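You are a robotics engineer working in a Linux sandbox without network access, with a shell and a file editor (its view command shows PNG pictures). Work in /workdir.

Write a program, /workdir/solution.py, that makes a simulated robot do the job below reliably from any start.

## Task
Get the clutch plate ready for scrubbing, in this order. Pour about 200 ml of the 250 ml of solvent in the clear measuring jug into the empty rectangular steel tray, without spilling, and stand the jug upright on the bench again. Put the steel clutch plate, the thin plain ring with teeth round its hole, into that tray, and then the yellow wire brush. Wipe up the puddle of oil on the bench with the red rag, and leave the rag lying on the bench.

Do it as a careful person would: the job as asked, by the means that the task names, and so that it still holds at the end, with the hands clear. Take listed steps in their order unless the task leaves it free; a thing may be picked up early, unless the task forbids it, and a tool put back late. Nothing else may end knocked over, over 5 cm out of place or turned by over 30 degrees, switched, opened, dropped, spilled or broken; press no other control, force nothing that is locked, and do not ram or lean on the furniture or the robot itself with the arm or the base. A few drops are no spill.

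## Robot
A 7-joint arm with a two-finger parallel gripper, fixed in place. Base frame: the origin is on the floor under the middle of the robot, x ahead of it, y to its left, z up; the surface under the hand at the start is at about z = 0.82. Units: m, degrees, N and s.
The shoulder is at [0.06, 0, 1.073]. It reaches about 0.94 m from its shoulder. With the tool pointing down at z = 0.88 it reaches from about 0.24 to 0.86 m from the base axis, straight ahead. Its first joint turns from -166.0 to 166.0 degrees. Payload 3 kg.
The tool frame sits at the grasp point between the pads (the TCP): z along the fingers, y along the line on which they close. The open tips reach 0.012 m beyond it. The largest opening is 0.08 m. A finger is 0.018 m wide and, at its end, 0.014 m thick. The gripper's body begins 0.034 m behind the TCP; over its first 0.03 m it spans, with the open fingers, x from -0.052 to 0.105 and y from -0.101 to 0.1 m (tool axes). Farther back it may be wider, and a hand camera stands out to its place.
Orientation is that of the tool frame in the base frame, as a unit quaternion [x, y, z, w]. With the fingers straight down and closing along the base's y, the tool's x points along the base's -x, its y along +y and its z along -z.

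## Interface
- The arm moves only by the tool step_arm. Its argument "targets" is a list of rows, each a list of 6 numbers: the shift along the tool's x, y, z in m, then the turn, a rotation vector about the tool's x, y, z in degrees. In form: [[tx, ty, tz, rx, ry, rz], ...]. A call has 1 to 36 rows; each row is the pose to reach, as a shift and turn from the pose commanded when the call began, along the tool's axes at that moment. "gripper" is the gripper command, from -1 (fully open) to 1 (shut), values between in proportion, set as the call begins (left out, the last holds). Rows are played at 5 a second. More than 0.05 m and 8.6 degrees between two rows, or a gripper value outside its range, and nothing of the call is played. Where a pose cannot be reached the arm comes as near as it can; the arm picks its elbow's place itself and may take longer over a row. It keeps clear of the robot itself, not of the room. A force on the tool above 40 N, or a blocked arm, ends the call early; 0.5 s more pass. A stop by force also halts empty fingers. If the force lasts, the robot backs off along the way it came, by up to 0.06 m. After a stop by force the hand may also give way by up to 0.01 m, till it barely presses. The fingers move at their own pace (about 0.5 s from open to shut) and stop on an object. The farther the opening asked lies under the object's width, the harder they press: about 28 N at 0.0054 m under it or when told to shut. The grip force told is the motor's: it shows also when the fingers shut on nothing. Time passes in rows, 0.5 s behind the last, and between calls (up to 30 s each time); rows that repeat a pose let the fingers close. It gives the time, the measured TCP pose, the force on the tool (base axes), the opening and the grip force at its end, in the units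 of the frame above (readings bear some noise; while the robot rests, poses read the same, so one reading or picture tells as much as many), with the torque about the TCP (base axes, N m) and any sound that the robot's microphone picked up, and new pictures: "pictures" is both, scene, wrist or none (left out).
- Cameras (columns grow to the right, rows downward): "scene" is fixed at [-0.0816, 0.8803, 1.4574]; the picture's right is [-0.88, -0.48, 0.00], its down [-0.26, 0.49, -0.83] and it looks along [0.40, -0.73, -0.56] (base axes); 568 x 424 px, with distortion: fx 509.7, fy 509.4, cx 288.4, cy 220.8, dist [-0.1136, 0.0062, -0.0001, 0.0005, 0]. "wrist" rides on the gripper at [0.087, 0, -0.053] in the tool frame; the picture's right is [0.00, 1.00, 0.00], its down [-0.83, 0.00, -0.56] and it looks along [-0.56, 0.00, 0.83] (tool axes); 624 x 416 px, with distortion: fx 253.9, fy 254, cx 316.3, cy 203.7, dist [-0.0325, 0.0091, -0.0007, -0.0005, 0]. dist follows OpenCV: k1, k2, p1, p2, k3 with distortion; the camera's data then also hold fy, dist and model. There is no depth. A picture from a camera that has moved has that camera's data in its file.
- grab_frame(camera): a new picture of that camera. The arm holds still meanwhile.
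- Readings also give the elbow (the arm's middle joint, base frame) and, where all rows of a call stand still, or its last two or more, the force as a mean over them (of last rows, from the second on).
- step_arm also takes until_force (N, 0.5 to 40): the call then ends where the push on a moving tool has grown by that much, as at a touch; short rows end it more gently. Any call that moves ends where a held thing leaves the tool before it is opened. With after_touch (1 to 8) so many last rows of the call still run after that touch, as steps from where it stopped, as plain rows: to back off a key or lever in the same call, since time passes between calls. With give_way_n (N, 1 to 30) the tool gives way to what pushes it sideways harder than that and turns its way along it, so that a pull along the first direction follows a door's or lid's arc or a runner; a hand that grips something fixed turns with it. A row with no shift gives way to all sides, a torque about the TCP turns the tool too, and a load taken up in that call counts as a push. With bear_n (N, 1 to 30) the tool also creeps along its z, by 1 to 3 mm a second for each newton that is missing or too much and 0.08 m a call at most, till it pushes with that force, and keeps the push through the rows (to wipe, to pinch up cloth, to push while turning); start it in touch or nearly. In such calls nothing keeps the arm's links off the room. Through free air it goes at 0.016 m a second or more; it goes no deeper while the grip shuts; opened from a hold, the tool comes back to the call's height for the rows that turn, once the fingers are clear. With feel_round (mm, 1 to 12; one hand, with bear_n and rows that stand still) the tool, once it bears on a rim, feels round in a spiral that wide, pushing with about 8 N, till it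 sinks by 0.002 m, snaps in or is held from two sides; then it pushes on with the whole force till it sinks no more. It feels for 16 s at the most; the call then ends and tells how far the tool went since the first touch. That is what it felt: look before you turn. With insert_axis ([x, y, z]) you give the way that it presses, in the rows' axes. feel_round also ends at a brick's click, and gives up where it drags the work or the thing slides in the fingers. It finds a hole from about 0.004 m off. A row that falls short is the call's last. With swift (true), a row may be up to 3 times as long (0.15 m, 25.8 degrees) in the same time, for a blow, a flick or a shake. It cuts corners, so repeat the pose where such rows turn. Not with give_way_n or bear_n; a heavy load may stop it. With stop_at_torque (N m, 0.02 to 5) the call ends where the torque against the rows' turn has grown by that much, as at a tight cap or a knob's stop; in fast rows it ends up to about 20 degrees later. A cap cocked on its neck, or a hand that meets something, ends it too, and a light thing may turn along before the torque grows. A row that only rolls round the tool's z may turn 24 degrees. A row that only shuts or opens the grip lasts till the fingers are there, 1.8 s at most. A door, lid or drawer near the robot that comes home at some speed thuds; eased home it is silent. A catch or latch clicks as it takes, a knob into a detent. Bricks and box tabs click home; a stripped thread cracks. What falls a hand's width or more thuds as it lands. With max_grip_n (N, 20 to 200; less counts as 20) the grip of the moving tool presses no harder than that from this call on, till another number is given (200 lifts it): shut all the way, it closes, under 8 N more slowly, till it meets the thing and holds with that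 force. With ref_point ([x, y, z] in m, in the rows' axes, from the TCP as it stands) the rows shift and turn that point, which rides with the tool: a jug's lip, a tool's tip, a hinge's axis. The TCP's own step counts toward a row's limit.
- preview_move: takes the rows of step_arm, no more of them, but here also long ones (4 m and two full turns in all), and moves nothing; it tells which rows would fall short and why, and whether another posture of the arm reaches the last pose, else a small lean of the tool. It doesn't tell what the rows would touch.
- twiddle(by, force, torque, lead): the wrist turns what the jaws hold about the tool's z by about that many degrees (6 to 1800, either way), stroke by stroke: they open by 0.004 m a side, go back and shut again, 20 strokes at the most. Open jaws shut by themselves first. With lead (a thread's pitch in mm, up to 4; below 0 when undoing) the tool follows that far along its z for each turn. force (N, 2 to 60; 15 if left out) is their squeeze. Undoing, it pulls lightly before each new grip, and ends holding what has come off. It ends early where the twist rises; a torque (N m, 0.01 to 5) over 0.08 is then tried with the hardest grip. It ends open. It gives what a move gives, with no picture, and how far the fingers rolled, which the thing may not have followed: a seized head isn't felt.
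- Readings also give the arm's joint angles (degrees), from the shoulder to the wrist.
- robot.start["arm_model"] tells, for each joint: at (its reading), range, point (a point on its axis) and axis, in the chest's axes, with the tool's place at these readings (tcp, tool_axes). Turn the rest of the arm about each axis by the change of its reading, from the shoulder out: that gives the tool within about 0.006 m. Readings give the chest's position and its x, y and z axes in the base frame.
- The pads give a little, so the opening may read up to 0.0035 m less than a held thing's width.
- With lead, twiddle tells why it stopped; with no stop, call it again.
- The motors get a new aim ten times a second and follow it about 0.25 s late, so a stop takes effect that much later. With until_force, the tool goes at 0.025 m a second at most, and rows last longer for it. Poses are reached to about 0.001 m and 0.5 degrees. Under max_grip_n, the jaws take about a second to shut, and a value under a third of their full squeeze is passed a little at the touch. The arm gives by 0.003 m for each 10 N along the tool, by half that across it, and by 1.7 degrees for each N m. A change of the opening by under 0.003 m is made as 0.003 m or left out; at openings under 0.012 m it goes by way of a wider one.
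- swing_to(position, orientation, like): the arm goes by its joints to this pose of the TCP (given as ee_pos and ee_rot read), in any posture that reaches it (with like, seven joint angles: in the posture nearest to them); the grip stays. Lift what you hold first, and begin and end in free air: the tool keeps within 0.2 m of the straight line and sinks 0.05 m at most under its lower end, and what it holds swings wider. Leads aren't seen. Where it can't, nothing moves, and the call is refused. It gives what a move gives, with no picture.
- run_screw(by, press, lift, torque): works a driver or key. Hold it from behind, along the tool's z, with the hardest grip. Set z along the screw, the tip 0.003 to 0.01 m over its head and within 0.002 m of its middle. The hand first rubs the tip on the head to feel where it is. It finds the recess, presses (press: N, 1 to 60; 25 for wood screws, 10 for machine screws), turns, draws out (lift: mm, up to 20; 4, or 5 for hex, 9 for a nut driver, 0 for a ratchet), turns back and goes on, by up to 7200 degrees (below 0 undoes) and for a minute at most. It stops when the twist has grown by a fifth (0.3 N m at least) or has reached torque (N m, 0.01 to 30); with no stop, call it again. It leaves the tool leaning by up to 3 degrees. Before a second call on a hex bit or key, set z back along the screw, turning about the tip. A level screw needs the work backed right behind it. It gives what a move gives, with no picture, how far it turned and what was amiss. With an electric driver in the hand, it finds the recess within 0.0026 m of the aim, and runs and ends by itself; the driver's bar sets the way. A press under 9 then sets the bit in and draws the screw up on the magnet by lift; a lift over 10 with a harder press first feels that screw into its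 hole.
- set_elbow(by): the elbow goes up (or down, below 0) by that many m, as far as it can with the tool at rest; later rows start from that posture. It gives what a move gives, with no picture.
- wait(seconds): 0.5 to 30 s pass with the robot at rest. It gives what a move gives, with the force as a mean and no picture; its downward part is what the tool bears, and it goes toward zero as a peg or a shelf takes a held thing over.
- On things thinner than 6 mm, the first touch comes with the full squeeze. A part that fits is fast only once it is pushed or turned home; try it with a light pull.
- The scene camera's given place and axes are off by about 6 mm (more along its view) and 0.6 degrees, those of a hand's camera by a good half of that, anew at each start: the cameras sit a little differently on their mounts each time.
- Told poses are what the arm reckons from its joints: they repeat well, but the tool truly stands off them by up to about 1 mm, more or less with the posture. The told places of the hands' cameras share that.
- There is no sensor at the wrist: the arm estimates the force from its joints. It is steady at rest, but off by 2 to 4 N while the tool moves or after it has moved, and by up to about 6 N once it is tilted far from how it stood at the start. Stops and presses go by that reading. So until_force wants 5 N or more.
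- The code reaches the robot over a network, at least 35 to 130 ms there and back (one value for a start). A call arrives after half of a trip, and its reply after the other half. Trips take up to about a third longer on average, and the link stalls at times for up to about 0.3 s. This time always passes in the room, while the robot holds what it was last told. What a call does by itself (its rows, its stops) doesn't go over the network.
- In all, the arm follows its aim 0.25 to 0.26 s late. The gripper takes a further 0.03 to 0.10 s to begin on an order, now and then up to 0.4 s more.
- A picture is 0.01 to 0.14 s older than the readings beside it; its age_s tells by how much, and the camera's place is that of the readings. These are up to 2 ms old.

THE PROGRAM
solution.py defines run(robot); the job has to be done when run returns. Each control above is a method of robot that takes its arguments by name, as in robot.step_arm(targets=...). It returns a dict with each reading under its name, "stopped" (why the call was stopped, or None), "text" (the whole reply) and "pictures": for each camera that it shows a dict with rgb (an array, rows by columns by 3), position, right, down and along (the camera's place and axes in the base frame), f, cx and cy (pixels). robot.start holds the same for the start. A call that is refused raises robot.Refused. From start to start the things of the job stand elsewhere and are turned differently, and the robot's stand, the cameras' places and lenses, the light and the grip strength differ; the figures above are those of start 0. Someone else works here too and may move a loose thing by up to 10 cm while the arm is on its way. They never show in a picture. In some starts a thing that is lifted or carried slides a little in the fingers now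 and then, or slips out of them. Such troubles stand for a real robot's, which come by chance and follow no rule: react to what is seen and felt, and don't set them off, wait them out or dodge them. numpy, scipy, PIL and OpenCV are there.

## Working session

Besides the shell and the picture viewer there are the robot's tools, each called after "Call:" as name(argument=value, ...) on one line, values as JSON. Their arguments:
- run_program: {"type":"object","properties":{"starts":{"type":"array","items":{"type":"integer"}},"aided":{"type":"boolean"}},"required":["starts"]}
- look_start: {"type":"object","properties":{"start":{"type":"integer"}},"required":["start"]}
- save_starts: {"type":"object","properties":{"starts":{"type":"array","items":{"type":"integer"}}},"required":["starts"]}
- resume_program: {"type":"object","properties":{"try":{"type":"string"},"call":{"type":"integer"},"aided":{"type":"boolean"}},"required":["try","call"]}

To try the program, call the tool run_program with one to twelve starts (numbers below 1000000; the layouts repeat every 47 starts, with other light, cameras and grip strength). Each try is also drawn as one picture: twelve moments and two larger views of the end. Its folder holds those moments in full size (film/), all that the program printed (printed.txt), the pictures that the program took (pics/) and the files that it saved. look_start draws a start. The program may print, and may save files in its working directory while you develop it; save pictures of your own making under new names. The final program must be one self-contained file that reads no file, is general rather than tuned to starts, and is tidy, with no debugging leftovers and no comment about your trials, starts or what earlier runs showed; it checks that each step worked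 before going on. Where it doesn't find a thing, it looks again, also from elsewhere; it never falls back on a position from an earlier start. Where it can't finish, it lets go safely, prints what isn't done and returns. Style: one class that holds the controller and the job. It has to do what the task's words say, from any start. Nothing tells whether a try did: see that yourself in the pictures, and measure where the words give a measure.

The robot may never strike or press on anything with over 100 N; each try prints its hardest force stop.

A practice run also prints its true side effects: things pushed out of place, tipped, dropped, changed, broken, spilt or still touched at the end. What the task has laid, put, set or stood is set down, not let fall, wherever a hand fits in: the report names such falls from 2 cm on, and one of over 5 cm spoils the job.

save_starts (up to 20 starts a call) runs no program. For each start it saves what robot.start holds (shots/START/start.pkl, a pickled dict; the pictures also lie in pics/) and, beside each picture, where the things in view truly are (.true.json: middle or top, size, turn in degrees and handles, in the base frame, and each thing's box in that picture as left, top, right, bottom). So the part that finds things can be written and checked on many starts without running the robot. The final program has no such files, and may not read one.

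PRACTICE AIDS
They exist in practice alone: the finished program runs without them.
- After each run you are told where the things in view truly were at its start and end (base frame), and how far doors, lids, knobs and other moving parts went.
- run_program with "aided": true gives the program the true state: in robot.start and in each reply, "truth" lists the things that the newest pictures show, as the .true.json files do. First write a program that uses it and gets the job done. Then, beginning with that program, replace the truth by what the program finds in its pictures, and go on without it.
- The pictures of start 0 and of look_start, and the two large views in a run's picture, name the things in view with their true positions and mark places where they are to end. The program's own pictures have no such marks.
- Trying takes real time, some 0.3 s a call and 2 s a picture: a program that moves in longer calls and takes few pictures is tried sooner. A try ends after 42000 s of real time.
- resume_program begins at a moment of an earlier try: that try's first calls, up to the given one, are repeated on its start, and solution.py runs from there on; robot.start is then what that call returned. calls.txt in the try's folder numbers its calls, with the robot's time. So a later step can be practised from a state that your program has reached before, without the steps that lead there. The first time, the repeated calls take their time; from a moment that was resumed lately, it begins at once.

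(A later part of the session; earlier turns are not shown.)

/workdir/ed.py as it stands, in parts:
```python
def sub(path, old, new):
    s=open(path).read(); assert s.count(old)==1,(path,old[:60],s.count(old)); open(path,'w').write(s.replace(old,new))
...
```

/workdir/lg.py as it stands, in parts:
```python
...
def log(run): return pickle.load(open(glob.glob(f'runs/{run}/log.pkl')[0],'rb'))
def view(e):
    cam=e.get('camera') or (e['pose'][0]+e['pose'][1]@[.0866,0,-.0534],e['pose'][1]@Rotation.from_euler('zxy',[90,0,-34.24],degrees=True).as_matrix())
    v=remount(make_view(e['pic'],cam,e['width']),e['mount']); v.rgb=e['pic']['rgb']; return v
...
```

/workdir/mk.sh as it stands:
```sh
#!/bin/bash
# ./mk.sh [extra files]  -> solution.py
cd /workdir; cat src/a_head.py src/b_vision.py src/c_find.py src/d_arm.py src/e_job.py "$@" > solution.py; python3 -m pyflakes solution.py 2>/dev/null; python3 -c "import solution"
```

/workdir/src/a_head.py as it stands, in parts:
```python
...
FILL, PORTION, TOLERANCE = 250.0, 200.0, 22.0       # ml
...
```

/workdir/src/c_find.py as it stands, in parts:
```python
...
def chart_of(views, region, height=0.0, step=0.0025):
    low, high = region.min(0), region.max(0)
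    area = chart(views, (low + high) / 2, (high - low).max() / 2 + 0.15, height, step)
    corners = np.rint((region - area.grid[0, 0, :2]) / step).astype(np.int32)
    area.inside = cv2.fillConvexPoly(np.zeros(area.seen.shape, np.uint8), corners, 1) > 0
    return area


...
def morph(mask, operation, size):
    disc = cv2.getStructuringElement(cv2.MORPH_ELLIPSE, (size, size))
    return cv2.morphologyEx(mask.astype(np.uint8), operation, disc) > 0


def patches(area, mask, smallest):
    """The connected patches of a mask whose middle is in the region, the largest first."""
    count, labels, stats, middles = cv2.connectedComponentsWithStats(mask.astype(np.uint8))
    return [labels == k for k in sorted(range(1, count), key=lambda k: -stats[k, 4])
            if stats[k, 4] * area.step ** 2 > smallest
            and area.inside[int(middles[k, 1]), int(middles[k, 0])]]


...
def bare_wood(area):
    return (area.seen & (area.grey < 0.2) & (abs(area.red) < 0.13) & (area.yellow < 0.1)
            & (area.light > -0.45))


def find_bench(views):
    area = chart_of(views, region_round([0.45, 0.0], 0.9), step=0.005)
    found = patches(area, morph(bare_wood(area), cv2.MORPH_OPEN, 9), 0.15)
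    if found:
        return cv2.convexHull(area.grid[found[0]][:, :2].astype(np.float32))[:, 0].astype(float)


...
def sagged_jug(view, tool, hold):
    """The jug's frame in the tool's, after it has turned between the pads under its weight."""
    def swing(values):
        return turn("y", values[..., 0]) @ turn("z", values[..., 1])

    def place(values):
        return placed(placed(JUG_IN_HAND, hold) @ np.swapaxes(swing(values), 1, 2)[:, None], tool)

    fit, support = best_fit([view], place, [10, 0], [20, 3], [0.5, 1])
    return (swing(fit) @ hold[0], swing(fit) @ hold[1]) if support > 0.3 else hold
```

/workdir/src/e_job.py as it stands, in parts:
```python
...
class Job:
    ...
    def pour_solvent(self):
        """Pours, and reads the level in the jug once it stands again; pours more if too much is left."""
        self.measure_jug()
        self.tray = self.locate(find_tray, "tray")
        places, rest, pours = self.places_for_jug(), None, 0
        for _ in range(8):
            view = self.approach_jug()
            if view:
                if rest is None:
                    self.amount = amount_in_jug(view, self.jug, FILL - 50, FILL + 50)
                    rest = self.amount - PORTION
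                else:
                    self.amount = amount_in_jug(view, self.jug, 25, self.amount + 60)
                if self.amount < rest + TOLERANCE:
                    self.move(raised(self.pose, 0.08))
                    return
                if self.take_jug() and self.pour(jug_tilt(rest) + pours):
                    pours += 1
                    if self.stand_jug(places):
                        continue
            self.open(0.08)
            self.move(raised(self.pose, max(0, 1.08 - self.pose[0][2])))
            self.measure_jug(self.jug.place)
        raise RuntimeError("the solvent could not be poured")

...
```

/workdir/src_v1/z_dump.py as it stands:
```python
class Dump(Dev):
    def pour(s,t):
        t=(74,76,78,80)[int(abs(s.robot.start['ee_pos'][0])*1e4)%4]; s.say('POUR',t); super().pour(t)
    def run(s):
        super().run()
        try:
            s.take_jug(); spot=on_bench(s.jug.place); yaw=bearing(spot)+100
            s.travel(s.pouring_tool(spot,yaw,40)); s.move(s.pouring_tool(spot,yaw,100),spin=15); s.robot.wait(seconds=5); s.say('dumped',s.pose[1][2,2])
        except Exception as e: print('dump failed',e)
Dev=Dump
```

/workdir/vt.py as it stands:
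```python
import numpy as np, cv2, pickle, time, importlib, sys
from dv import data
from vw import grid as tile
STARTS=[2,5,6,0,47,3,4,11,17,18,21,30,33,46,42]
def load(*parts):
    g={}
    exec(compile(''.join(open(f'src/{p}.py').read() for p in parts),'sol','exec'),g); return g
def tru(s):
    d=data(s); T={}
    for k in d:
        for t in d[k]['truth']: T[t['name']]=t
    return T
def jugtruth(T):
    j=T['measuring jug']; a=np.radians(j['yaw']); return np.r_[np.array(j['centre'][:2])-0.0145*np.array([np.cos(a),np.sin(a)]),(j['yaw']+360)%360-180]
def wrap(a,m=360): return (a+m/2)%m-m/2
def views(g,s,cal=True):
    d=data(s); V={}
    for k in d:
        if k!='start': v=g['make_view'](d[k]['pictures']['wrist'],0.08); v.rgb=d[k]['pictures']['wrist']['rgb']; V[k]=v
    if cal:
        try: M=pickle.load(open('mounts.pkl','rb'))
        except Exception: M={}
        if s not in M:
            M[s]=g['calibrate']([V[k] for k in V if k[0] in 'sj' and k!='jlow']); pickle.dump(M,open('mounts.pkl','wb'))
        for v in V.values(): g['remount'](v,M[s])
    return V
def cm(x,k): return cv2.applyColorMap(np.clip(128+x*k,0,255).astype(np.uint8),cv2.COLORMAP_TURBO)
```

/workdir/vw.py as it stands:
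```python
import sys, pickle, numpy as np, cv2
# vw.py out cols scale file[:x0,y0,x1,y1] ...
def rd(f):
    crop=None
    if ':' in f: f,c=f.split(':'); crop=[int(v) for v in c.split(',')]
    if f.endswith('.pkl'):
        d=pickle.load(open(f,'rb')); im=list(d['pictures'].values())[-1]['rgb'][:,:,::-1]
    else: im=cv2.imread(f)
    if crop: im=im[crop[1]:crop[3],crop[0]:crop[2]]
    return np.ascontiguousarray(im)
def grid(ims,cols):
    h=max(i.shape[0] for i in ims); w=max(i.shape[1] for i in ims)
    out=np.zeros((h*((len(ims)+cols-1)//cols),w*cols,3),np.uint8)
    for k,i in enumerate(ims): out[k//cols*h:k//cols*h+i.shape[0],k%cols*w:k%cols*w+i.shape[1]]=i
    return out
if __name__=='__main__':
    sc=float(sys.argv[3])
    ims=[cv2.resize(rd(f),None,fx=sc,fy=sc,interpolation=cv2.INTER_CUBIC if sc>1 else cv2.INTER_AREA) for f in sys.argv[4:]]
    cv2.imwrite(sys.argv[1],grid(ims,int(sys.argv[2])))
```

```bash
cd /workdir && cat src/z_dev.py src/z_dump.py sm.py lg.py ed.py t11.py
```

```text
# ---- development hooks (not part of the final program)
import pickle, sys, traceback
class Dev(Job):
    def __init__(s, robot):
        super().__init__(robot); s.log=[]; s.ev=[]; s.sum=[]; real=robot; outer=s
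        class R:
            def __getattr__(q,n): return getattr(real,n)
            def grab_frame(q,**k): outer.last=real.grab_frame(**k); return outer.last
        s.robot=R()
    def say(s,*a): s.ev.append('%5.0f '%s.state['time_s']+' '.join(str(np.round(x,3).tolist()) if isinstance(x,(np.ndarray,float)) else str(x) for x in a))
    def who(s): return '/'.join(f.name for f in traceback.extract_stack()[:-2] if f.name not in ('run','<module>','<genexpr>','<listcomp>','<lambda>') and hasattr(Job,f.name))
    def look(s):
        v=super().look(); d=s.last
        s.log.append(dict(tag=s.who(),pic=d['pictures']['wrist'],truth=d.get('truth'),pose=s.pose,camera=(v.told[0],v.told[1].T),width=s.state['width'],mount=s.mount.copy(),hold=s.jug_hold,jug=s.jug and SimpleNamespace(**vars(s.jug)),tray=s.tray,time=s.state['time_s'],force=s.state['grasp_force'],joints=s.state['joint angles']))
        s.say('look',len(s.log)-1,s.who())
        return v
    def move(s,*c,**k):
        ok=super().move(*c,**k); st=s.state['stopped'] or ''
        if not ok and not ('until_force' in k and 'as was aske' in st): s.say('  move-fail',s.who(),s.pose[0],c[-1][0],'w',s.state['width'],st[:70])
        return ok
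    def in_reach(s,*c):
        ok=super().in_reach(*c)
        if not ok: s.say('  short',s.who(),c[-1][0],round(twist_of(c[-1])),s.state['joint angles'])
        return ok
    def shut(s,**k):
        super().shut(**k); s.say('shut',s.who(),s.pose[0],round(twist_of(s.pose)),'w',s.state['width'],s.state['grasp_force'],'j3',s.state['joint angles'][2])
    def open(s,o):
        if s.load is not None: s.say('open',s.pose[0],round(twist_of(s.pose)),'w',s.state['width'])
        super().open(o)
    def take_jug(s):
        s.say('AMOUNT',float(s.amount)); return super().take_jug()
    def pour_solvent(s):
        super().pour_solvent(); s.say('AMOUNT',float(s.amount))
    def check_jug(s):
        ok=super().check_jug()
        if ok:
            R=s.pose[1]@s.jug_hold[1]; tr=[t['tilt'] for t in (s.log[-1]['truth'] or []) if t['name']=='measuring jug']
            s.say('  sag %.1f'%np.degrees(np.arcsin(s.jug_hold[1][2,0])),'tilt %.1f'%np.degrees(np.arccos(R[2,2])),'true',tr)
        else: s.say('  JUG LOST')
        return ok
def run(robot):
    j=Dev(robot)
    try: j.run()
    finally:
        pickle.dump(j.log,open('log.pkl','wb')); open('events.txt','w').write('\n'.join(j.ev)+'\n')
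class Dump(Dev):
    def run(s):
        super().run()
        try:
            s.approach_jug(); s.take_jug(); spot=on_bench(s.jug.place); yaw=bearing(spot)+100
            s.travel(s.pouring_tool(spot,yaw,40)); s.move(s.pouring_tool(spot,yaw,100),spin=15); s.robot.wait(seconds=5); s.say('dumped',s.pose[1][2,2])
        except Exception as e: print('dump failed',e)
Dev=Dump
# sm.py runNNN : one-line summaries from events.txt / log.pkl
import glob,sys,re,pickle,numpy as np
for d in sorted(glob.glob(f'runs/{sys.argv[1]}*'),key=lambda d:int(d.split('start')[1].split('_')[0])):
    try: ev=open(d+'/events.txt').read().splitlines()
    except Exception: print(d,'no events'); continue
    am=[round(float(l.split()[-1])) for l in ev if 'AMOUNT' in l]
    tl=[l.split() for l in ev if ' sag ' in l]; top=max(tl,key=lambda w:float(w[4])) if tl else None
    odd=[re.sub(r'\S*/','',' '.join(l.split()[:3]))+(' LOST' if 'left the tool' in l else '') for l in ev if 'move-fail' in l or 'JUG LOST' in l]
    L=pickle.load(open(d+'/log.pkl','rb')); moved=[]; first={}; touched=set()
    sh={k:min([float(l.split()[0]) for l in ev if ' shut ' in l and k in l],default=1e9) for k in ('take_jug','put_plate','put_brush','wipe_oil')}
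    names={'measuring jug':sh['take_jug'],'steel clutch plate':sh['put_plate'],'yellow wire brush':sh['put_brush'],'red rag':sh['wipe_oil']}
    for i,e in enumerate(L):
        for t in e['truth'] or []:
            n=t['name']
            if (n in names or 'tray' in n) and e['time']<names.get(n,1e9):
                c=np.array(t['centre'])
                if n in first and np.linalg.norm(c-first[n])>.006: moved.append('%s %dmm @%d'%(n.split()[-1],np.linalg.norm(c-first[n])*1e3,i))
                first[n]=c
    print(d[5:],'t',ev[-1].split()[0],'looks',len(L),'ml',am,'top',top and ' '.join(top[2:3]+top[4:]),'shuts',sum(' shut ' in l for l in ev),'short',sum(' short ' in l for l in ev),*odd,*moved,'|',open(d+'/printed.txt').read().strip()[-120:].replace('The job is done.','ok'))
import pickle,glob,sys,numpy as np,cv2
from vw import grid as tile
import vt
G=vt.load('a_head','b_vision','c_find','d_arm','e_job'); globals().update(G)
np.set_printoptions(precision=2,suppress=True,linewidth=200)
def log(run): return pickle.load(open(glob.glob(f'runs/{run}/log.pkl')[0],'rb'))
def view(e):
    cam=e.get('camera') or (e['pose'][0]+e['pose'][1]@[.0866,0,-.0534],e['pose'][1]@Rotation.from_euler('zxy',[90,0,-34.24],degrees=True).as_matrix())
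    v=remount(make_view(e['pic'],cam,e['width']),e['mount']); v.rgb=e['pic']['rgb']; return v
def thing(e,n):
    return next((t for t in e['truth'] or [] if t['name']==n),None)
def draw(v,pts=None,crop=(0,0,624,416),k=1,boost=1):
    im=v.rgb[crop[1]:crop[3],crop[0]:crop[2],::-1].astype(np.float32)
    if boost!=1: im=(im-im.mean((0,1)))*boost+128
    im=cv2.resize(np.clip(im,0,255).astype(np.uint8),None,fx=k,fy=k,interpolation=cv2.INTER_CUBIC if k>1 else cv2.INTER_AREA)
    if pts is not None:
        for p in project(v,pts)[0]: cv2.circle(im,tuple(int(round(x)) for x in (p-crop[:2]+.5)*k-.5),1,(0,0,255),-1)
    return im
if __name__=='__main__':
    # lg.py run cols scale idx...
    L=log(sys.argv[1]); cv2.imwrite('tmp/a.png',tile([draw(view(L[int(i)]),k=float(sys.argv[3])) for i in sys.argv[4:]],int(sys.argv[2])))
def sub(path, old, new):
    s=open(path).read(); assert s.count(old)==1,(path,old[:60],s.count(old)); open(path,'w').write(s.replace(old,new))
def cut(path, first, last, new):
    s=open(path).read(); i=s.index(first); j=s.index(last,i) if last else len(s); open(path,'w').write(s[:i]+new+s[j:])
A,B,C,D,J='src/a_head.py','src/b_vision.py','src/c_find.py','src/d_arm.py','src/e_job.py'
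from t7 import *
def jt(e):
    j=thing(e,'measuring jug'); a=np.radians(j['yaw']); return on_bench(np.array(j['centre'][:2])-0.0145*np.array([np.cos(a),np.sin(a)])),j['yaw']+180
if __name__=='__main__':
  ims=[]
  for s in range(1,9):
    L=log(f'016_start{s}')
    e=[e for e in L if e['tag']=='pour_solvent/stand_jug'][0]
    v=view(e); p,yaw=jt(e); c=project(v,p)[0].astype(int)
    ims.append(draw(v,None,crop=(c[0]-75,c[1]-70,c[0]+75,c[1]+70),k=3,boost=2))
  cv2.imwrite('tmp/a.png',tile(ims,4))
```

```bash
cd /workdir && python3 - <<'E'
from ed import *
sub(C,"[10, 0], [20, 3], [0.5, 1])","[20, 0], [30, 3], [0.5, 1])")
sub(J,"""                    rest = self.amount - PORTION
""","""                    rest = (FILL if abs(self.amount - FILL) < 15 else self.amount) - PORTION
""")
E
./mk.sh src/z_dev.py src/z_dump.py && echo built
```

```text
built
```

Call:
run_program(starts=[0,17,19,25,37,51,5,30], aided=true)

```text
start 0: the program ran to its end; ended at 334 s after 219 calls; force stops 0; side effects: jug tipped; spilled 52 ml or g; jug is still touched; something was spilt; picture: runs/019_start0/film.png
truly, at the start (base frame, m): measuring jug middle [0.179, 0.419, 0.892], turned -11.0 degrees; wash tray middle [0.587, 0.29, 0.847], turned 135.0 degrees; workbench top top [0.593, 0.338, 0.82], turned -45.0 degrees; steel clutch plate middle [0.653, -0.045, 0.821], turned -7.0 degrees; yellow wire brush middle [0.303, 0.163, 0.826], turned -91.0 degrees; red rag middle [0.806, 0.142, 0.823], its own corners [[0.833, -0.022, 0.821], [0.963, 0.157, 0.821], [0.778, 0.302, 0.821], [0.642, 0.122, 0.821]], 99% lying open; friction disc middle [0.38, 0.508, 0.828], turned 71.0 degrees; friction disc middle [0.378, 0.51, 0.825], turned 58.0 degrees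; friction disc middle [0.377, 0.511, 0.822], turned 45.0 degrees
truly, at the end (base frame, m): measuring jug middle [0.231, 0.411, 0.994], turned 178.0 degrees; wash tray middle [0.587, 0.29, 0.847], turned 135.0 degrees; workbench top top [0.593, 0.338, 0.82], turned -45.0 degrees; yellow wire brush middle [0.584, 0.292, 0.831], turned -45.0 degrees; red rag middle [0.771, 0.057, 0.829], its own corners [[0.673, 0.011, 0.821], [0.851, 0.059, 0.821], [0.729, 0.143, 0.821], [0.701, 0.071, 0.844]], 39% lying open; friction disc middle [0.38, 0.508, 0.828], turned 71.0 degrees; friction disc middle [0.378, 0.51, 0.825], turned 58.0 degrees; friction disc middle [0.377, 0.511, 0.822], turned 45.0 degrees; clutch basket middle [0.483, 0.631, 0.84], turned 45.0 degrees
The job is done.

start 17: the program ran to its end; ended at 329 s after 222 calls; force stops 0; side effects: jug tipped; spilled 51 ml or g; jug is still touched; something was spilt; picture: runs/019_start17/film.png
truly, at the start (base frame, m): measuring jug middle [0.171, 0.449, 0.892], turned 131.0 degrees; wash tray middle [0.622, 0.325, 0.847], turned 135.0 degrees; workbench top top [0.628, 0.373, 0.82], turned -45.0 degrees; steel clutch plate middle [0.763, -0.087, 0.821], turned -18.0 degrees; yellow wire brush middle [0.511, 0.452, 0.826], turned -129.0 degrees; red rag middle [0.842, 0.177, 0.823], its own corners [[0.868, 0.014, 0.821], [0.998, 0.192, 0.821], [0.813, 0.338, 0.821], [0.677, 0.157, 0.821]], 99% lying open; friction disc middle [0.415, 0.544, 0.828], turned 71.0 degrees; friction disc middle [0.414, 0.545, 0.825], turned 58.0 degrees; friction disc middle [0.412, 0.547, 0.822], turned 45.0 degrees
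truly, at the end (base frame, m): measuring jug middle [0.232, 0.439, 0.993], turned 174.0 degrees; wash tray middle [0.622, 0.325, 0.847], turned 135.0 degrees; workbench top top [0.628, 0.373, 0.82], turned -45.0 degrees; yellow wire brush middle [0.622, 0.328, 0.83], turned -46.0 degrees; red rag middle [0.767, 0.032, 0.828], its own corners [[0.722, -0.095, 0.821], [0.865, 0.017, 0.821], [0.746, 0.167, 0.821], [0.639, 0.078, 0.821]], 61% lying open; friction disc middle [0.415, 0.544, 0.828], turned 71.0 degrees; friction disc middle [0.414, 0.545, 0.825], turned 58.0 degrees; friction disc middle [0.412, 0.547, 0.822], turned 45.0 degrees
The job is done.

start 19: the program ran to its end; ended at 335 s after 215 calls; force stops 0; side effects: jug tipped; spilled 53 ml or g; jug is still touched; something was spilt; picture: runs/019_start19/film.png
truly, at the start (base frame, m): measuring jug middle [0.163, 0.318, 0.892], turned 141.0 degrees; wash tray middle [0.552, 0.325, 0.847], turned 135.0 degrees; workbench top top [0.557, 0.373, 0.82], turned -45.0 degrees; steel clutch plate middle [0.571, -0.069, 0.821], turned 151.0 degrees; yellow wire brush middle [0.377, 0.226, 0.826], turned -116.0 degrees; red rag middle [0.771, 0.177, 0.823], its own corners [[0.798, 0.014, 0.821], [0.927, 0.192, 0.821], [0.743, 0.338, 0.821], [0.606, 0.157, 0.821]], 99% lying open; friction disc middle [0.344, 0.544, 0.828], turned 71.0 degrees; friction disc middle [0.343, 0.545, 0.825], turned 58.0 degrees; friction disc middle [0.342, 0.547, 0.822], turned 45.0 degrees; clutch basket middle [0.448, 0.667, 0.84], turned 45.0 degrees
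truly, at the end (base frame, m): measuring jug middle [0.247, 0.435, 0.997], turned 172.0 degrees; wash tray middle [0.552, 0.325, 0.847], turned 135.0 degrees; workbench top top [0.557, 0.373, 0.82], turned -45.0 degrees; yellow wire brush middle [0.55, 0.326, 0.831], turned -45.0 degrees; red rag middle [0.702, 0.068, 0.826], its own corners [[0.64, -0.02, 0.821], [0.808, 0.041, 0.821], [0.627, 0.161, 0.821], [0.589, 0.082, 0.821]], 51% lying open; friction disc middle [0.344, 0.544, 0.828], turned 71.0 degrees; friction disc middle [0.343, 0.545, 0.825], turned 58.0 degrees; friction disc middle [0.342, 0.547, 0.822], turned 45.0 degrees; clutch basket middle [0.448, 0.667, 0.84], turned 45.0 degrees
The job is done.

start 25: the program ran to its end; ended at 364 s after 235 calls; force stops 0; side effects: jug tipped; spilled 55 ml or g; jug is still touched; something was spilt; picture: runs/019_start25/film.png
truly, at the start (base frame, m): measuring jug middle [0.125, 0.481, 0.892], turned 122.0 degrees; wash tray middle [0.552, 0.325, 0.847], turned 135.0 degrees; workbench top top [0.557, 0.373, 0.82], turned -45.0 degrees; steel clutch plate middle [0.542, -0.091, 0.821], turned -60.0 degrees; yellow wire brush middle [0.277, 0.182, 0.826], turned -38.0 degrees; red rag middle [0.771, 0.177, 0.823], its own corners [[0.798, 0.014, 0.821], [0.927, 0.192, 0.821], [0.743, 0.338, 0.821], [0.606, 0.158, 0.821]], 99% lying open
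truly, at the end (base frame, m): measuring jug middle [0.187, 0.457, 0.994], turned 178.0 degrees; wash tray middle [0.552, 0.325, 0.847], turned 135.0 degrees; workbench top top [0.557, 0.373, 0.82], turned -45.0 degrees; yellow wire brush middle [0.549, 0.327, 0.831], turned -45.0 degrees; red rag middle [0.706, 0.081, 0.826], its own corners [[0.651, -0.032, 0.826], [0.804, 0.1, 0.821], [0.638, 0.181, 0.821], [0.58, 0.084, 0.821]], 60% lying open; friction disc middle [0.344, 0.544, 0.828], turned 71.0 degrees; friction disc middle [0.343, 0.545, 0.825], turned 58.0 degrees; friction disc middle [0.342, 0.547, 0.822], turned 45.0 degrees; clutch basket middle [0.448, 0.667, 0.84], turned 45.0 degrees
truly, parts that move: degreaser spray trigger turns from 0 (shut) to 20 (open) degrees: -0 at the start, -0 to -0 on the way, -0 at the end
The job is done.

start 37: the program ran to its end; ended at 327 s after 224 calls; force stops 0; side effects: jug tipped; spilled 55 ml or g; jug is still touched; something was spilt; picture: runs/019_start37/film.png
truly, at the start (base frame, m): measuring jug middle [0.208, 0.424, 0.892], turned 118.0 degrees; wash tray middle [0.587, 0.29, 0.847], turned 135.0 degrees; workbench top top [0.593, 0.338, 0.82], turned -45.0 degrees; steel clutch plate middle [0.571, -0.119, 0.821], turned 132.0 degrees; yellow wire brush middle [0.336, 0.164, 0.826], turned -172.0 degrees; red rag middle [0.806, 0.142, 0.823], its own corners [[0.833, -0.022, 0.821], [0.963, 0.157, 0.821], [0.778, 0.302, 0.821], [0.642, 0.122, 0.821]], 99% lying open
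truly, at the end (base frame, m): measuring jug middle [0.273, 0.409, 0.994], turned 169.0 degrees; wash tray middle [0.587, 0.29, 0.847], turned 135.0 degrees; workbench top top [0.593, 0.338, 0.82], turned -45.0 degrees; steel clutch plate middle [0.588, 0.288, 0.825], turned 174.0 degrees; yellow wire brush middle [0.585, 0.291, 0.831], turned -44.0 degrees; red rag middle [0.677, -0.034, 0.829], its own corners [[0.705, -0.071, 0.821], [0.77, -0.003, 0.821], [0.644, 0.084, 0.821], [0.542, -0.024, 0.821]], 51% lying open; friction disc middle [0.38, 0.508, 0.828], turned 71.0 degrees; friction disc middle [0.378, 0.51, 0.825], turned 58.0 degrees; friction disc middle [0.377, 0.511, 0.822], turned 45.0 degrees; clutch basket middle [0.483, 0.631, 0.84], turned 45.0 degrees
The job is done.

start 51: the program ran to its end; ended at 383 s after 269 calls; force stops 0; side effects: jug tipped; spilled 56 ml or g; jug is still touched; something was spilt; picture: runs/019_start51/film.png
truly, at the start (base frame, m): measuring jug middle [0.078, 0.507, 0.892], turned 145.0 degrees; wash tray middle [0.516, 0.431, 0.847], turned 135.0 degrees; workbench top top [0.522, 0.479, 0.82], turned -45.0 degrees; steel clutch plate middle [0.629, 0.043, 0.821], turned -178.0 degrees; yellow wire brush middle [0.29, 0.332, 0.826], turned 132.0 degrees; red rag middle [0.735, 0.283, 0.823], its own corners [[0.762, 0.12, 0.821], [0.892, 0.298, 0.821], [0.707, 0.444, 0.821], [0.571, 0.264, 0.821]], 99% lying open
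truly, at the end (base frame, m): measuring jug middle [0.14, 0.514, 0.995], turned -173.0 degrees; wash tray middle [0.517, 0.431, 0.847], turned 135.0 degrees; workbench top top [0.522, 0.479, 0.82], turned -45.0 degrees; yellow wire brush middle [0.52, 0.427, 0.831], turned 136.0 degrees; red rag middle [0.646, 0.102, 0.83], its own corners [[0.571, 0.04, 0.821], [0.668, 0.124, 0.821], [0.658, 0.222, 0.821], [0.549, 0.148, 0.821]], 44% lying open; friction disc middle [0.309, 0.65, 0.828], turned 71.0 degrees; friction disc middle [0.308, 0.651, 0.825], turned 58.0 degrees; friction disc middle [0.306, 0.653, 0.822], turned 45.0 degrees
truly, parts that move: degreaser spray trigger turns from 0 (shut) to 20 (open) degrees: -0 at the start, -0 to -0 on the way, -0 at the end; right workbench drawer slides from 0 (shut) to 545 (open) mm: 0 at the start, 0 to 0 on the way, 0 at the end
The job is done.

start 5: the program ran to its end; ended at 374 s after 240 calls; force stops 0; side effects: jug tipped; spilled 54 ml or g; jug is still touched; something was spilt; picture: runs/019_start5/film.png
truly, at the start (base frame, m): measuring jug middle [0.365, 0.367, 0.892], turned -8.0 degrees; wash tray middle [0.799, 0.29, 0.847], turned 135.0 degrees; workbench top top [0.805, 0.338, 0.82], turned -45.0 degrees; steel clutch plate middle [0.837, 0.018, 0.821], turned -61.0 degrees; yellow wire brush middle [0.572, 0.112, 0.826], turned -175.0 degrees; red rag middle [1.018, 0.142, 0.823], its own corners [[1.045, -0.022, 0.821], [1.175, 0.157, 0.821], [0.99, 0.302, 0.821], [0.854, 0.122, 0.821]], 99% lying open
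truly, at the end (base frame, m): measuring jug middle [0.41, 0.349, 0.994], turned 155.0 degrees; wash tray middle [0.799, 0.29, 0.847], turned 135.0 degrees; workbench top top [0.805, 0.338, 0.82], turned -45.0 degrees; yellow wire brush middle [0.799, 0.288, 0.83], turned -45.0 degrees; red rag middle [0.851, -0.002, 0.828], its own corners [[0.733, -0.087, 0.821], [0.921, -0.039, 0.821], [0.848, 0.079, 0.821], [0.813, 0.064, 0.821]], 34% lying open; friction disc middle [0.592, 0.508, 0.828], turned 71.0 degrees; friction disc middle [0.591, 0.51, 0.825], turned 58.0 degrees; friction disc middle [0.589, 0.511, 0.822], turned 45.0 degrees
The job is done.

start 30: the program ran to its end; ended at 388 s after 274 calls; force stops 0; side effects: jug tipped; spilled 56 ml or g; jug is still touched; something was spilt; picture: runs/019_start30/film.png
truly, at the start (base frame, m): measuring jug middle [0.26, 0.208, 0.892], turned 155.0 degrees; wash tray middle [0.587, 0.29, 0.847], turned 135.0 degrees; workbench top top [0.593, 0.338, 0.82], turned -45.0 degrees; steel clutch plate middle [0.437, 0.018, 0.821], turned -69.0 degrees; yellow wire brush middle [0.345, 0.31, 0.826], turned 128.0 degrees; red rag middle [0.806, 0.142, 0.823], its own corners [[0.833, -0.022, 0.821], [0.963, 0.157, 0.821], [0.778, 0.302, 0.821], [0.642, 0.122, 0.821]], 99% lying open; friction disc middle [0.38, 0.508, 0.828], turned 71.0 degrees; friction disc middle [0.378, 0.51, 0.825], turned 58.0 degrees; friction disc middle [0.377, 0.511, 0.822], turned 45.0 degrees; clutch hub middle [0.67, 0.416, 0.837], turned 45.0 degrees
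truly, at the end (base frame, m): measuring jug middle [0.155, 0.428, 0.994], turned -174.0 degrees; wash tray middle [0.587, 0.29, 0.847], turned 135.0 degrees; workbench top top [0.593, 0.338, 0.82], turned -45.0 degrees; yellow wire brush middle [0.587, 0.287, 0.83], turned 137.0 degrees; red rag middle [0.38, 0.246, 0.832], its own corners [[0.392, 0.184, 0.833], [0.463, 0.265, 0.85], [0.464, 0.28, 0.821], [0.352, 0.184, 0.821]], 26% lying open; friction disc middle [0.38, 0.508, 0.828], turned 71.0 degrees; friction disc middle [0.378, 0.51, 0.825], turned 58.0 degrees; friction disc middle [0.377, 0.511, 0.822], turned 45.0 degrees
Not done: wipe up the oil (no pose to look from).
```

```bash
cd /workdir && python3 sm.py 019; grep -v ' look ' runs/019_start30/events.txt | tail -50 | cut -c1-220
```

```text
019_start0 t 329 looks 40 ml [242, 54, 54] top 26.8 77.6 true [77] shuts 5 short 0 | ok
019_start5 t 368 looks 41 ml [243, 61, 61] top 16.4 77.6 true [76] shuts 6 short 0 | ok
019_start17 t 324 looks 40 ml [245, 57, 57] top 8.0 77.4 true [77] shuts 5 short 0 | ok
019_start19 t 330 looks 40 ml [243, 56, 56] top 37.8 77.6 true [76] shuts 5 short 0 268 move-fail rub | ok
019_start25 t 358 looks 42 ml [245, 64, 64] top 2.7 77.9 true [76] shuts 6 short 0 165 move-fail lower_into_tray LOST | ok
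019_start30 t 383 looks 48 ml [245, 67, 67] top 33.7 77.7 true [76] shuts 6 short 1 161 move-fail pick_up LOST | Not done: wipe up the oil (no pose to look from).
019_start37 t 321 looks 40 ml [245, 58, 58] top 32.9 77.4 true [76] shuts 5 short 0 | ok
019_start51 t 377 looks 50 ml [248, 63, 63] top 1.5 77.2 true [76] shuts 5 short 3 | ok
   66 AMOUNT 244.556
   72 shut pour_solvent/pour_solvent/take_jug/take_jug [0.191, 0.239, 0.939] -86 w 0.022 21.1 j3 53.2
   75   sag 32.1 tilt 32.3 true [32]
   89   sag 33.6 tilt 39.5 true [38]
   92   sag 33.7 tilt 49.9 true [48]
   98   sag 33.4 tilt 67.5 true [66]
  102   sag 33.4 tilt 73.8 true [72]
  108   sag 33.7 tilt 77.7 true [76]
  123   sag 32.6 tilt 1.2 true [1]
  126 open [0.194, 0.414, 0.942] 102 w 0.022
  139 AMOUNT 66.722
  160 shut put_plate_in_tray/put_in_tray/pick_up [0.465, -0.01, 0.832] 46 w 0.03 20.9 j3 -0.6
  161   move-fail put_plate_in_tray/put_in_tray/pick_up [0.465, -0.009, 0.847] [0.465, -0.01, 0.862] w 0.0 stopped in row 3: the held thing left the tool; the commanded pose is 
  161 open [0.465, -0.009, 0.847] 46 w 0.0
  184 shut put_plate_in_tray/put_in_tray/pick_up [0.468, -0.01, 0.832] 46 w 0.03 21.0 j3 -0.9
  192 open [0.626, 0.278, 0.843] 49 w 0.03
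  219 shut put_brush_in_tray/put_in_tray/pick_up [0.345, 0.311, 0.835] -101 w 0.014 21.2 j3 18.5
  221   short put_brush_in_tray/put_in_tray/lower_into_tray [0.586, 0.289, 0.843] 106 [26.7, 2.6, 20.4, 152.5, -2.8, 24.9, 103.3]
  227 open [0.587, 0.289, 0.843] -73 w 0.014
  280 shut wipe_oil/pinch_rag [0.801, 0.113, 0.834] 0 w 0.002 18.9 j3 -1.4
  312 open [0.32, 0.279, 0.835] 0 w 0.002
  363 AMOUNT 66.722
  369 shut take_jug/take_jug [0.192, 0.414, 0.939] 102 w 0.022 21.4 j3 3.0
  372   sag 0.2 tilt 0.4 true [0]
  383 dumped 0.174
```

View /workdir/runs/019_start30/film.png

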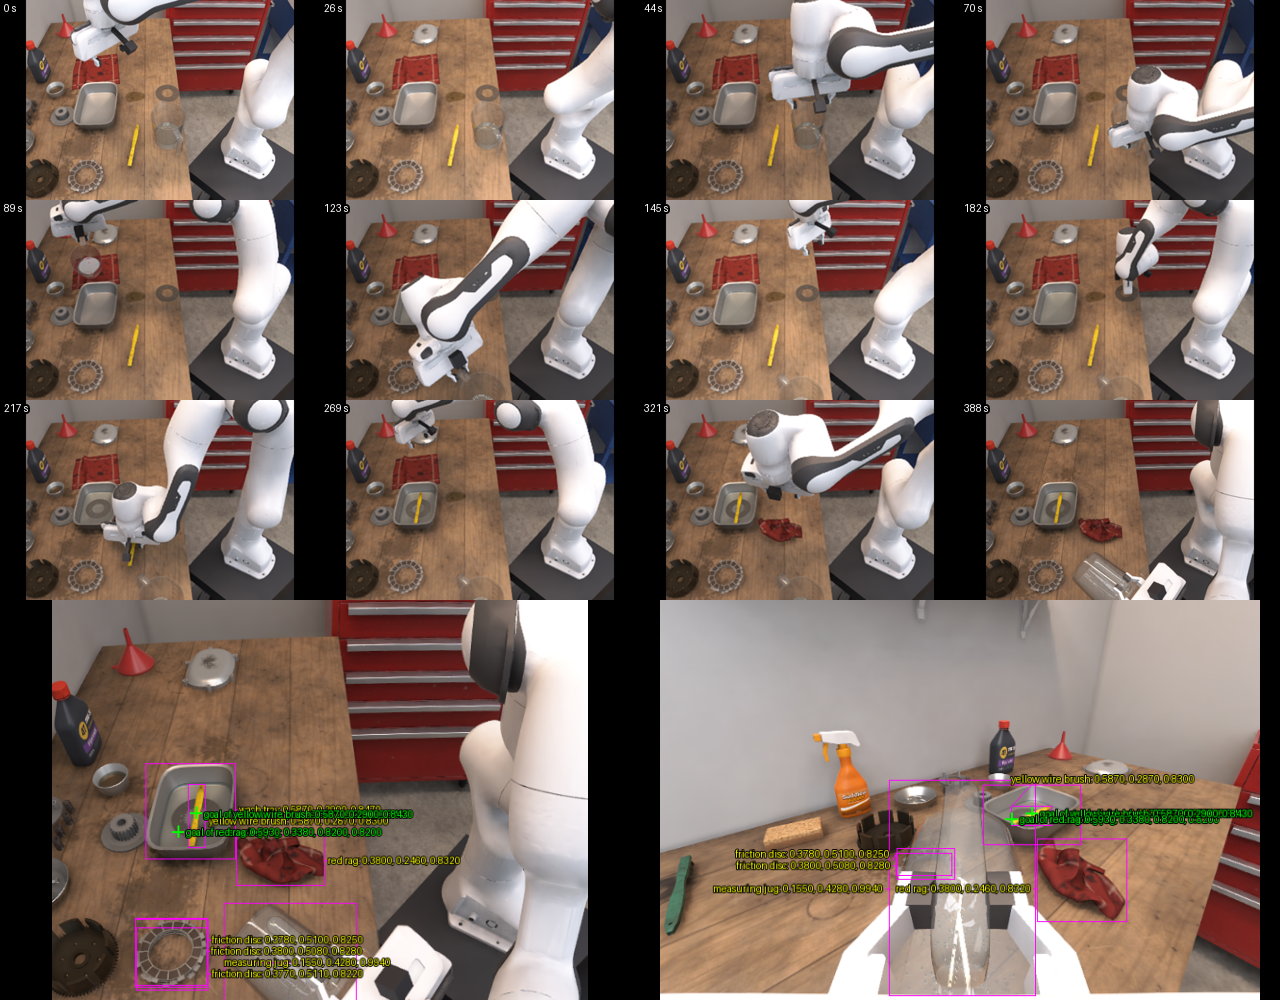

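```bash
cd /workdir && tail -22 runs/019_start30/events.txt | cut -c1-200; grep -v ' look ' runs/019_start25/events.txt | sed -n 12,24p | cut -c1-250;  grep 'move-fail' runs/019_start19/events.txt | cut -c1-250; grep -v ' look ' runs/019_start51/events.txt | cut -c1-200 | head -30; python3 lg.py 019_start30 3 0.6 38 39 40 41 42 43
```

```text
  256 look 32 wipe_oil/survey
  260 look 33 wipe_oil/survey
  266 look 34 wipe_oil/locate/inspect
  269 look 35 wipe_oil/locate/inspect
  280 shut wipe_oil/pinch_rag [0.801, 0.113, 0.834] 0 w 0.002 18.9 j3 -1.4
  312 open [0.32, 0.279, 0.835] 0 w 0.002
  317 look 36 wipe_oil/locate/inspect
  323 look 37 wipe_oil/locate/inspect
  330 look 38 wipe_oil/locate/inspect
  336 look 39 wipe_oil/locate/survey
  339 look 40 wipe_oil/locate/survey
  343 look 41 wipe_oil/locate/survey
  348 look 42 wipe_oil/locate/survey
  352 look 43 wipe_oil/locate/survey
  362 look 44 approach_jug
  363 look 45 approach_jug
  363 AMOUNT 66.722
  369 shut take_jug/take_jug [0.192, 0.414, 0.939] 102 w 0.022 21.4 j3 3.0
  369 look 46 take_jug/take_jug
  372 look 47 take_jug/take_jug/check_jug/check_jug
  372   sag 0.2 tilt 0.4 true [0]
  383 dumped 0.174
  161 shut put_plate_in_tray/put_in_tray/pick_up [0.561, -0.125, 0.832] 44 w 0.029 36.0 j3 0.0
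  165   move-fail put_plate_in_tray/put_in_tray/lower_into_tray [0.578, -0.09, 0.899] [0.59, 0.314, 0.863] w 0.0 stopped in row 7: the held thing left the tool; the commanded pose is 
  165 open [0.578, -0.09, 0.899] 44 w 0.0
  183 shut put_plate_in_tray/put_in_tray/pick_up [0.567, -0.105, 0.832] 42 w 0.029 36.1 j3 0.5
  193 open [0.591, 0.314, 0.844] 44 w 0.029
  220 shut put_brush_in_tray/put_in_tray/pick_up [0.279, 0.18, 0.836] 104 w 0.014 36.2 j3 -65.3
  228 open [0.551, 0.325, 0.844] 101 w 0.014
  288 shut wipe_oil/pinch_rag [0.769, 0.144, 0.833] 0 w 0.003 5.1 j3 -2.3
  318 open [0.725, 0.048, 0.835] 0 w 0.002
  338 AMOUNT 63.611
  344 shut take_jug/take_jug [0.223, 0.444, 0.939] 103 w 0.022 35.9 j3 4.6
  347   sag 0.1 tilt 0.2 true [0]
  358 dumped 0.175
  268   move-fail wipe_oil/rub [0.461, 0.224, 0.836] [0.462, 0.225, 0.848] w 0.003 
   59   short pour_solvent/pour_solvent/approach_jug/hover_over/fly/travel [0.013, 0.552, 0.939] -129 [42.7, 19.7, 0.9, 88.2, -0.5, 88.4, 0.4]
   61   short pour_solvent/pour_solvent/approach_jug/hover_over/fly/travel [0.013, 0.552, 0.939] -129 [42.7, 19.7, 0.9, 88.2, -0.5, 88.4, 0.4]
   62   short pour_solvent/pour_solvent/approach_jug/hover_over/fly/travel [0.013, 0.552, 0.939] -129 [42.7, 19.7, 0.9, 88.2, -0.5, 88.4, 0.4]
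   71 AMOUNT 248.444
   77 shut pour_solvent/pour_solvent/take_jug/take_jug [0.015, 0.551, 0.939] -130 w 0.022 32.0 j3 116.1
   80   sag 0.1 tilt 10.3 true [10]
   95   sag 2.0 tilt 40.0 true [38]
   98   sag 2.2 tilt 50.1 true [48]
  104   sag 2.0 tilt 67.5 true [66]
  108   sag 1.9 tilt 73.5 true [72]
  114   sag 1.5 tilt 77.2 true [76]
  128   sag 0.9 tilt 0.7 true [1]
  131 open [0.18, 0.501, 0.94] 101 w 0.022
  147 AMOUNT 62.833
  213 shut put_plate_in_tray/put_in_tray/pick_up [0.657, 0.015, 0.832] 44 w 0.029 32.3 j3 -4.4
  222 open [0.554, 0.42, 0.843] 35 w 0.029
  247 shut put_brush_in_tray/put_in_tray/pick_up [0.285, 0.338, 0.836] 74 w 0.014 31.8 j3 2.1
  254 open [0.516, 0.432, 0.844] 92 w 0.014
  307 shut wipe_oil/pinch_rag [0.719, 0.266, 0.834] 0 w 0.002 32.2 j3 -2.8
  337 open [0.646, 0.091, 0.836] 0 w 0.002
  358 AMOUNT 62.833
  363 shut take_jug/take_jug [0.178, 0.502, 0.939] 100 w 0.022 32.0 j3 6.3
  367   sag 0.4 tilt 0.6 true [0]
  377 dumped 0.162
```

View /workdir/tmp/a.png

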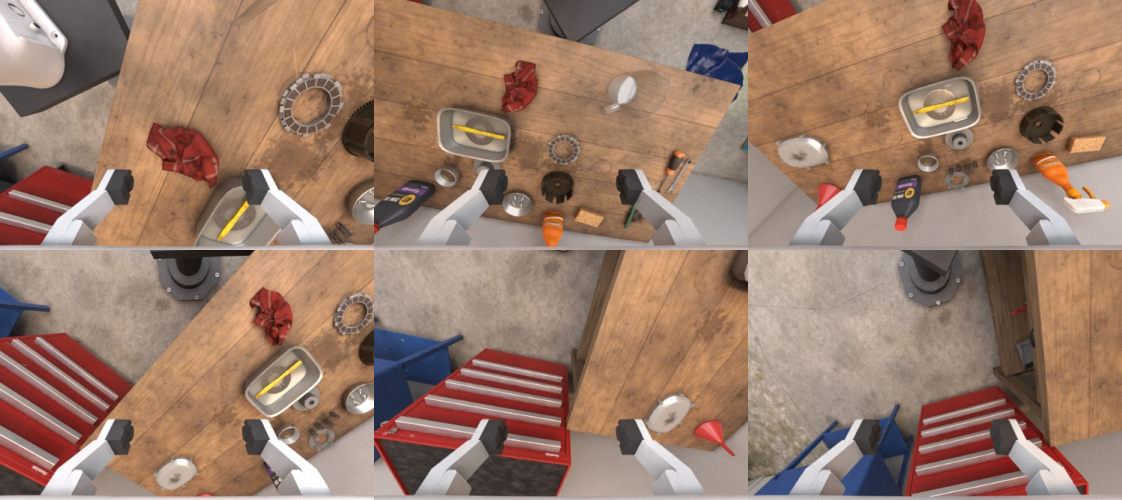

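```bash
cd /workdir && cat > t24.py <<'E'
from lg import *
import glob,sys
ims=[]
for run,idx in (('019_start30',range(39,44)),('019_start30',range(29,34)),('019_start30',range(0,5))):
    L=log(run); V=[view(L[i]) for i in idx]; b=find_bench(V)
    area=chart_of(V,b,0.003,0.005)
    for p in patches(area,morph(area.red>.3,cv2.MORPH_CLOSE,5),0.002):
        print(run,idx,area.grid[p].mean(0)[:2],'A %.4f'%(p.sum()*.005**2),'red %.2f yel %.2f light %.2f'%tuple(np.median(x[p]) for x in (area.red,area.yellow,area.light)))
    im=np.dstack([np.clip(128+200*area.light,0,255)*area.seen]*3).astype(np.uint8); im[area.red>.3]=(0,0,255); im[bare_wood(area)]//=np.array([2,1,2],np.uint8)
    cv2.polylines(im,[np.rint((b-area.grid[0,0,:2])/.005).astype(np.int32)],True,(255,255,0),1)
    ims.append(cv2.resize(im,(400,400)))
cv2.imwrite('tmp/a.png',tile(ims,3))
E
python3 t24.py
```

```text
019_start30 range(39, 44) [1.25 0.05] A 0.0160 red 0.62 yel -0.21 light -0.24
019_start30 range(39, 44) [0.38 0.25] A 0.0137 red 0.63 yel -0.11 light -0.68
019_start30 range(29, 34) [0.8  0.14] A 0.0515 red 0.67 yel -0.08 light -0.52
019_start30 range(29, 34) [1.24 0.04] A 0.0122 red 0.62 yel -0.21 light -0.25
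019_start30 range(29, 34) [0.6  0.76] A 0.0031 red 0.37 yel 0.65 light -0.64
019_start30 range(0, 5) [0.8  0.13] A 0.0515 red 0.67 yel -0.08 light -0.51
019_start30 range(0, 5) [1.25 0.04] A 0.0160 red 0.64 yel -0.18 light -0.30
019_start30 range(0, 5) [0.62 0.79] A 0.0066 red 0.41 yel 0.67 light -0.45
```

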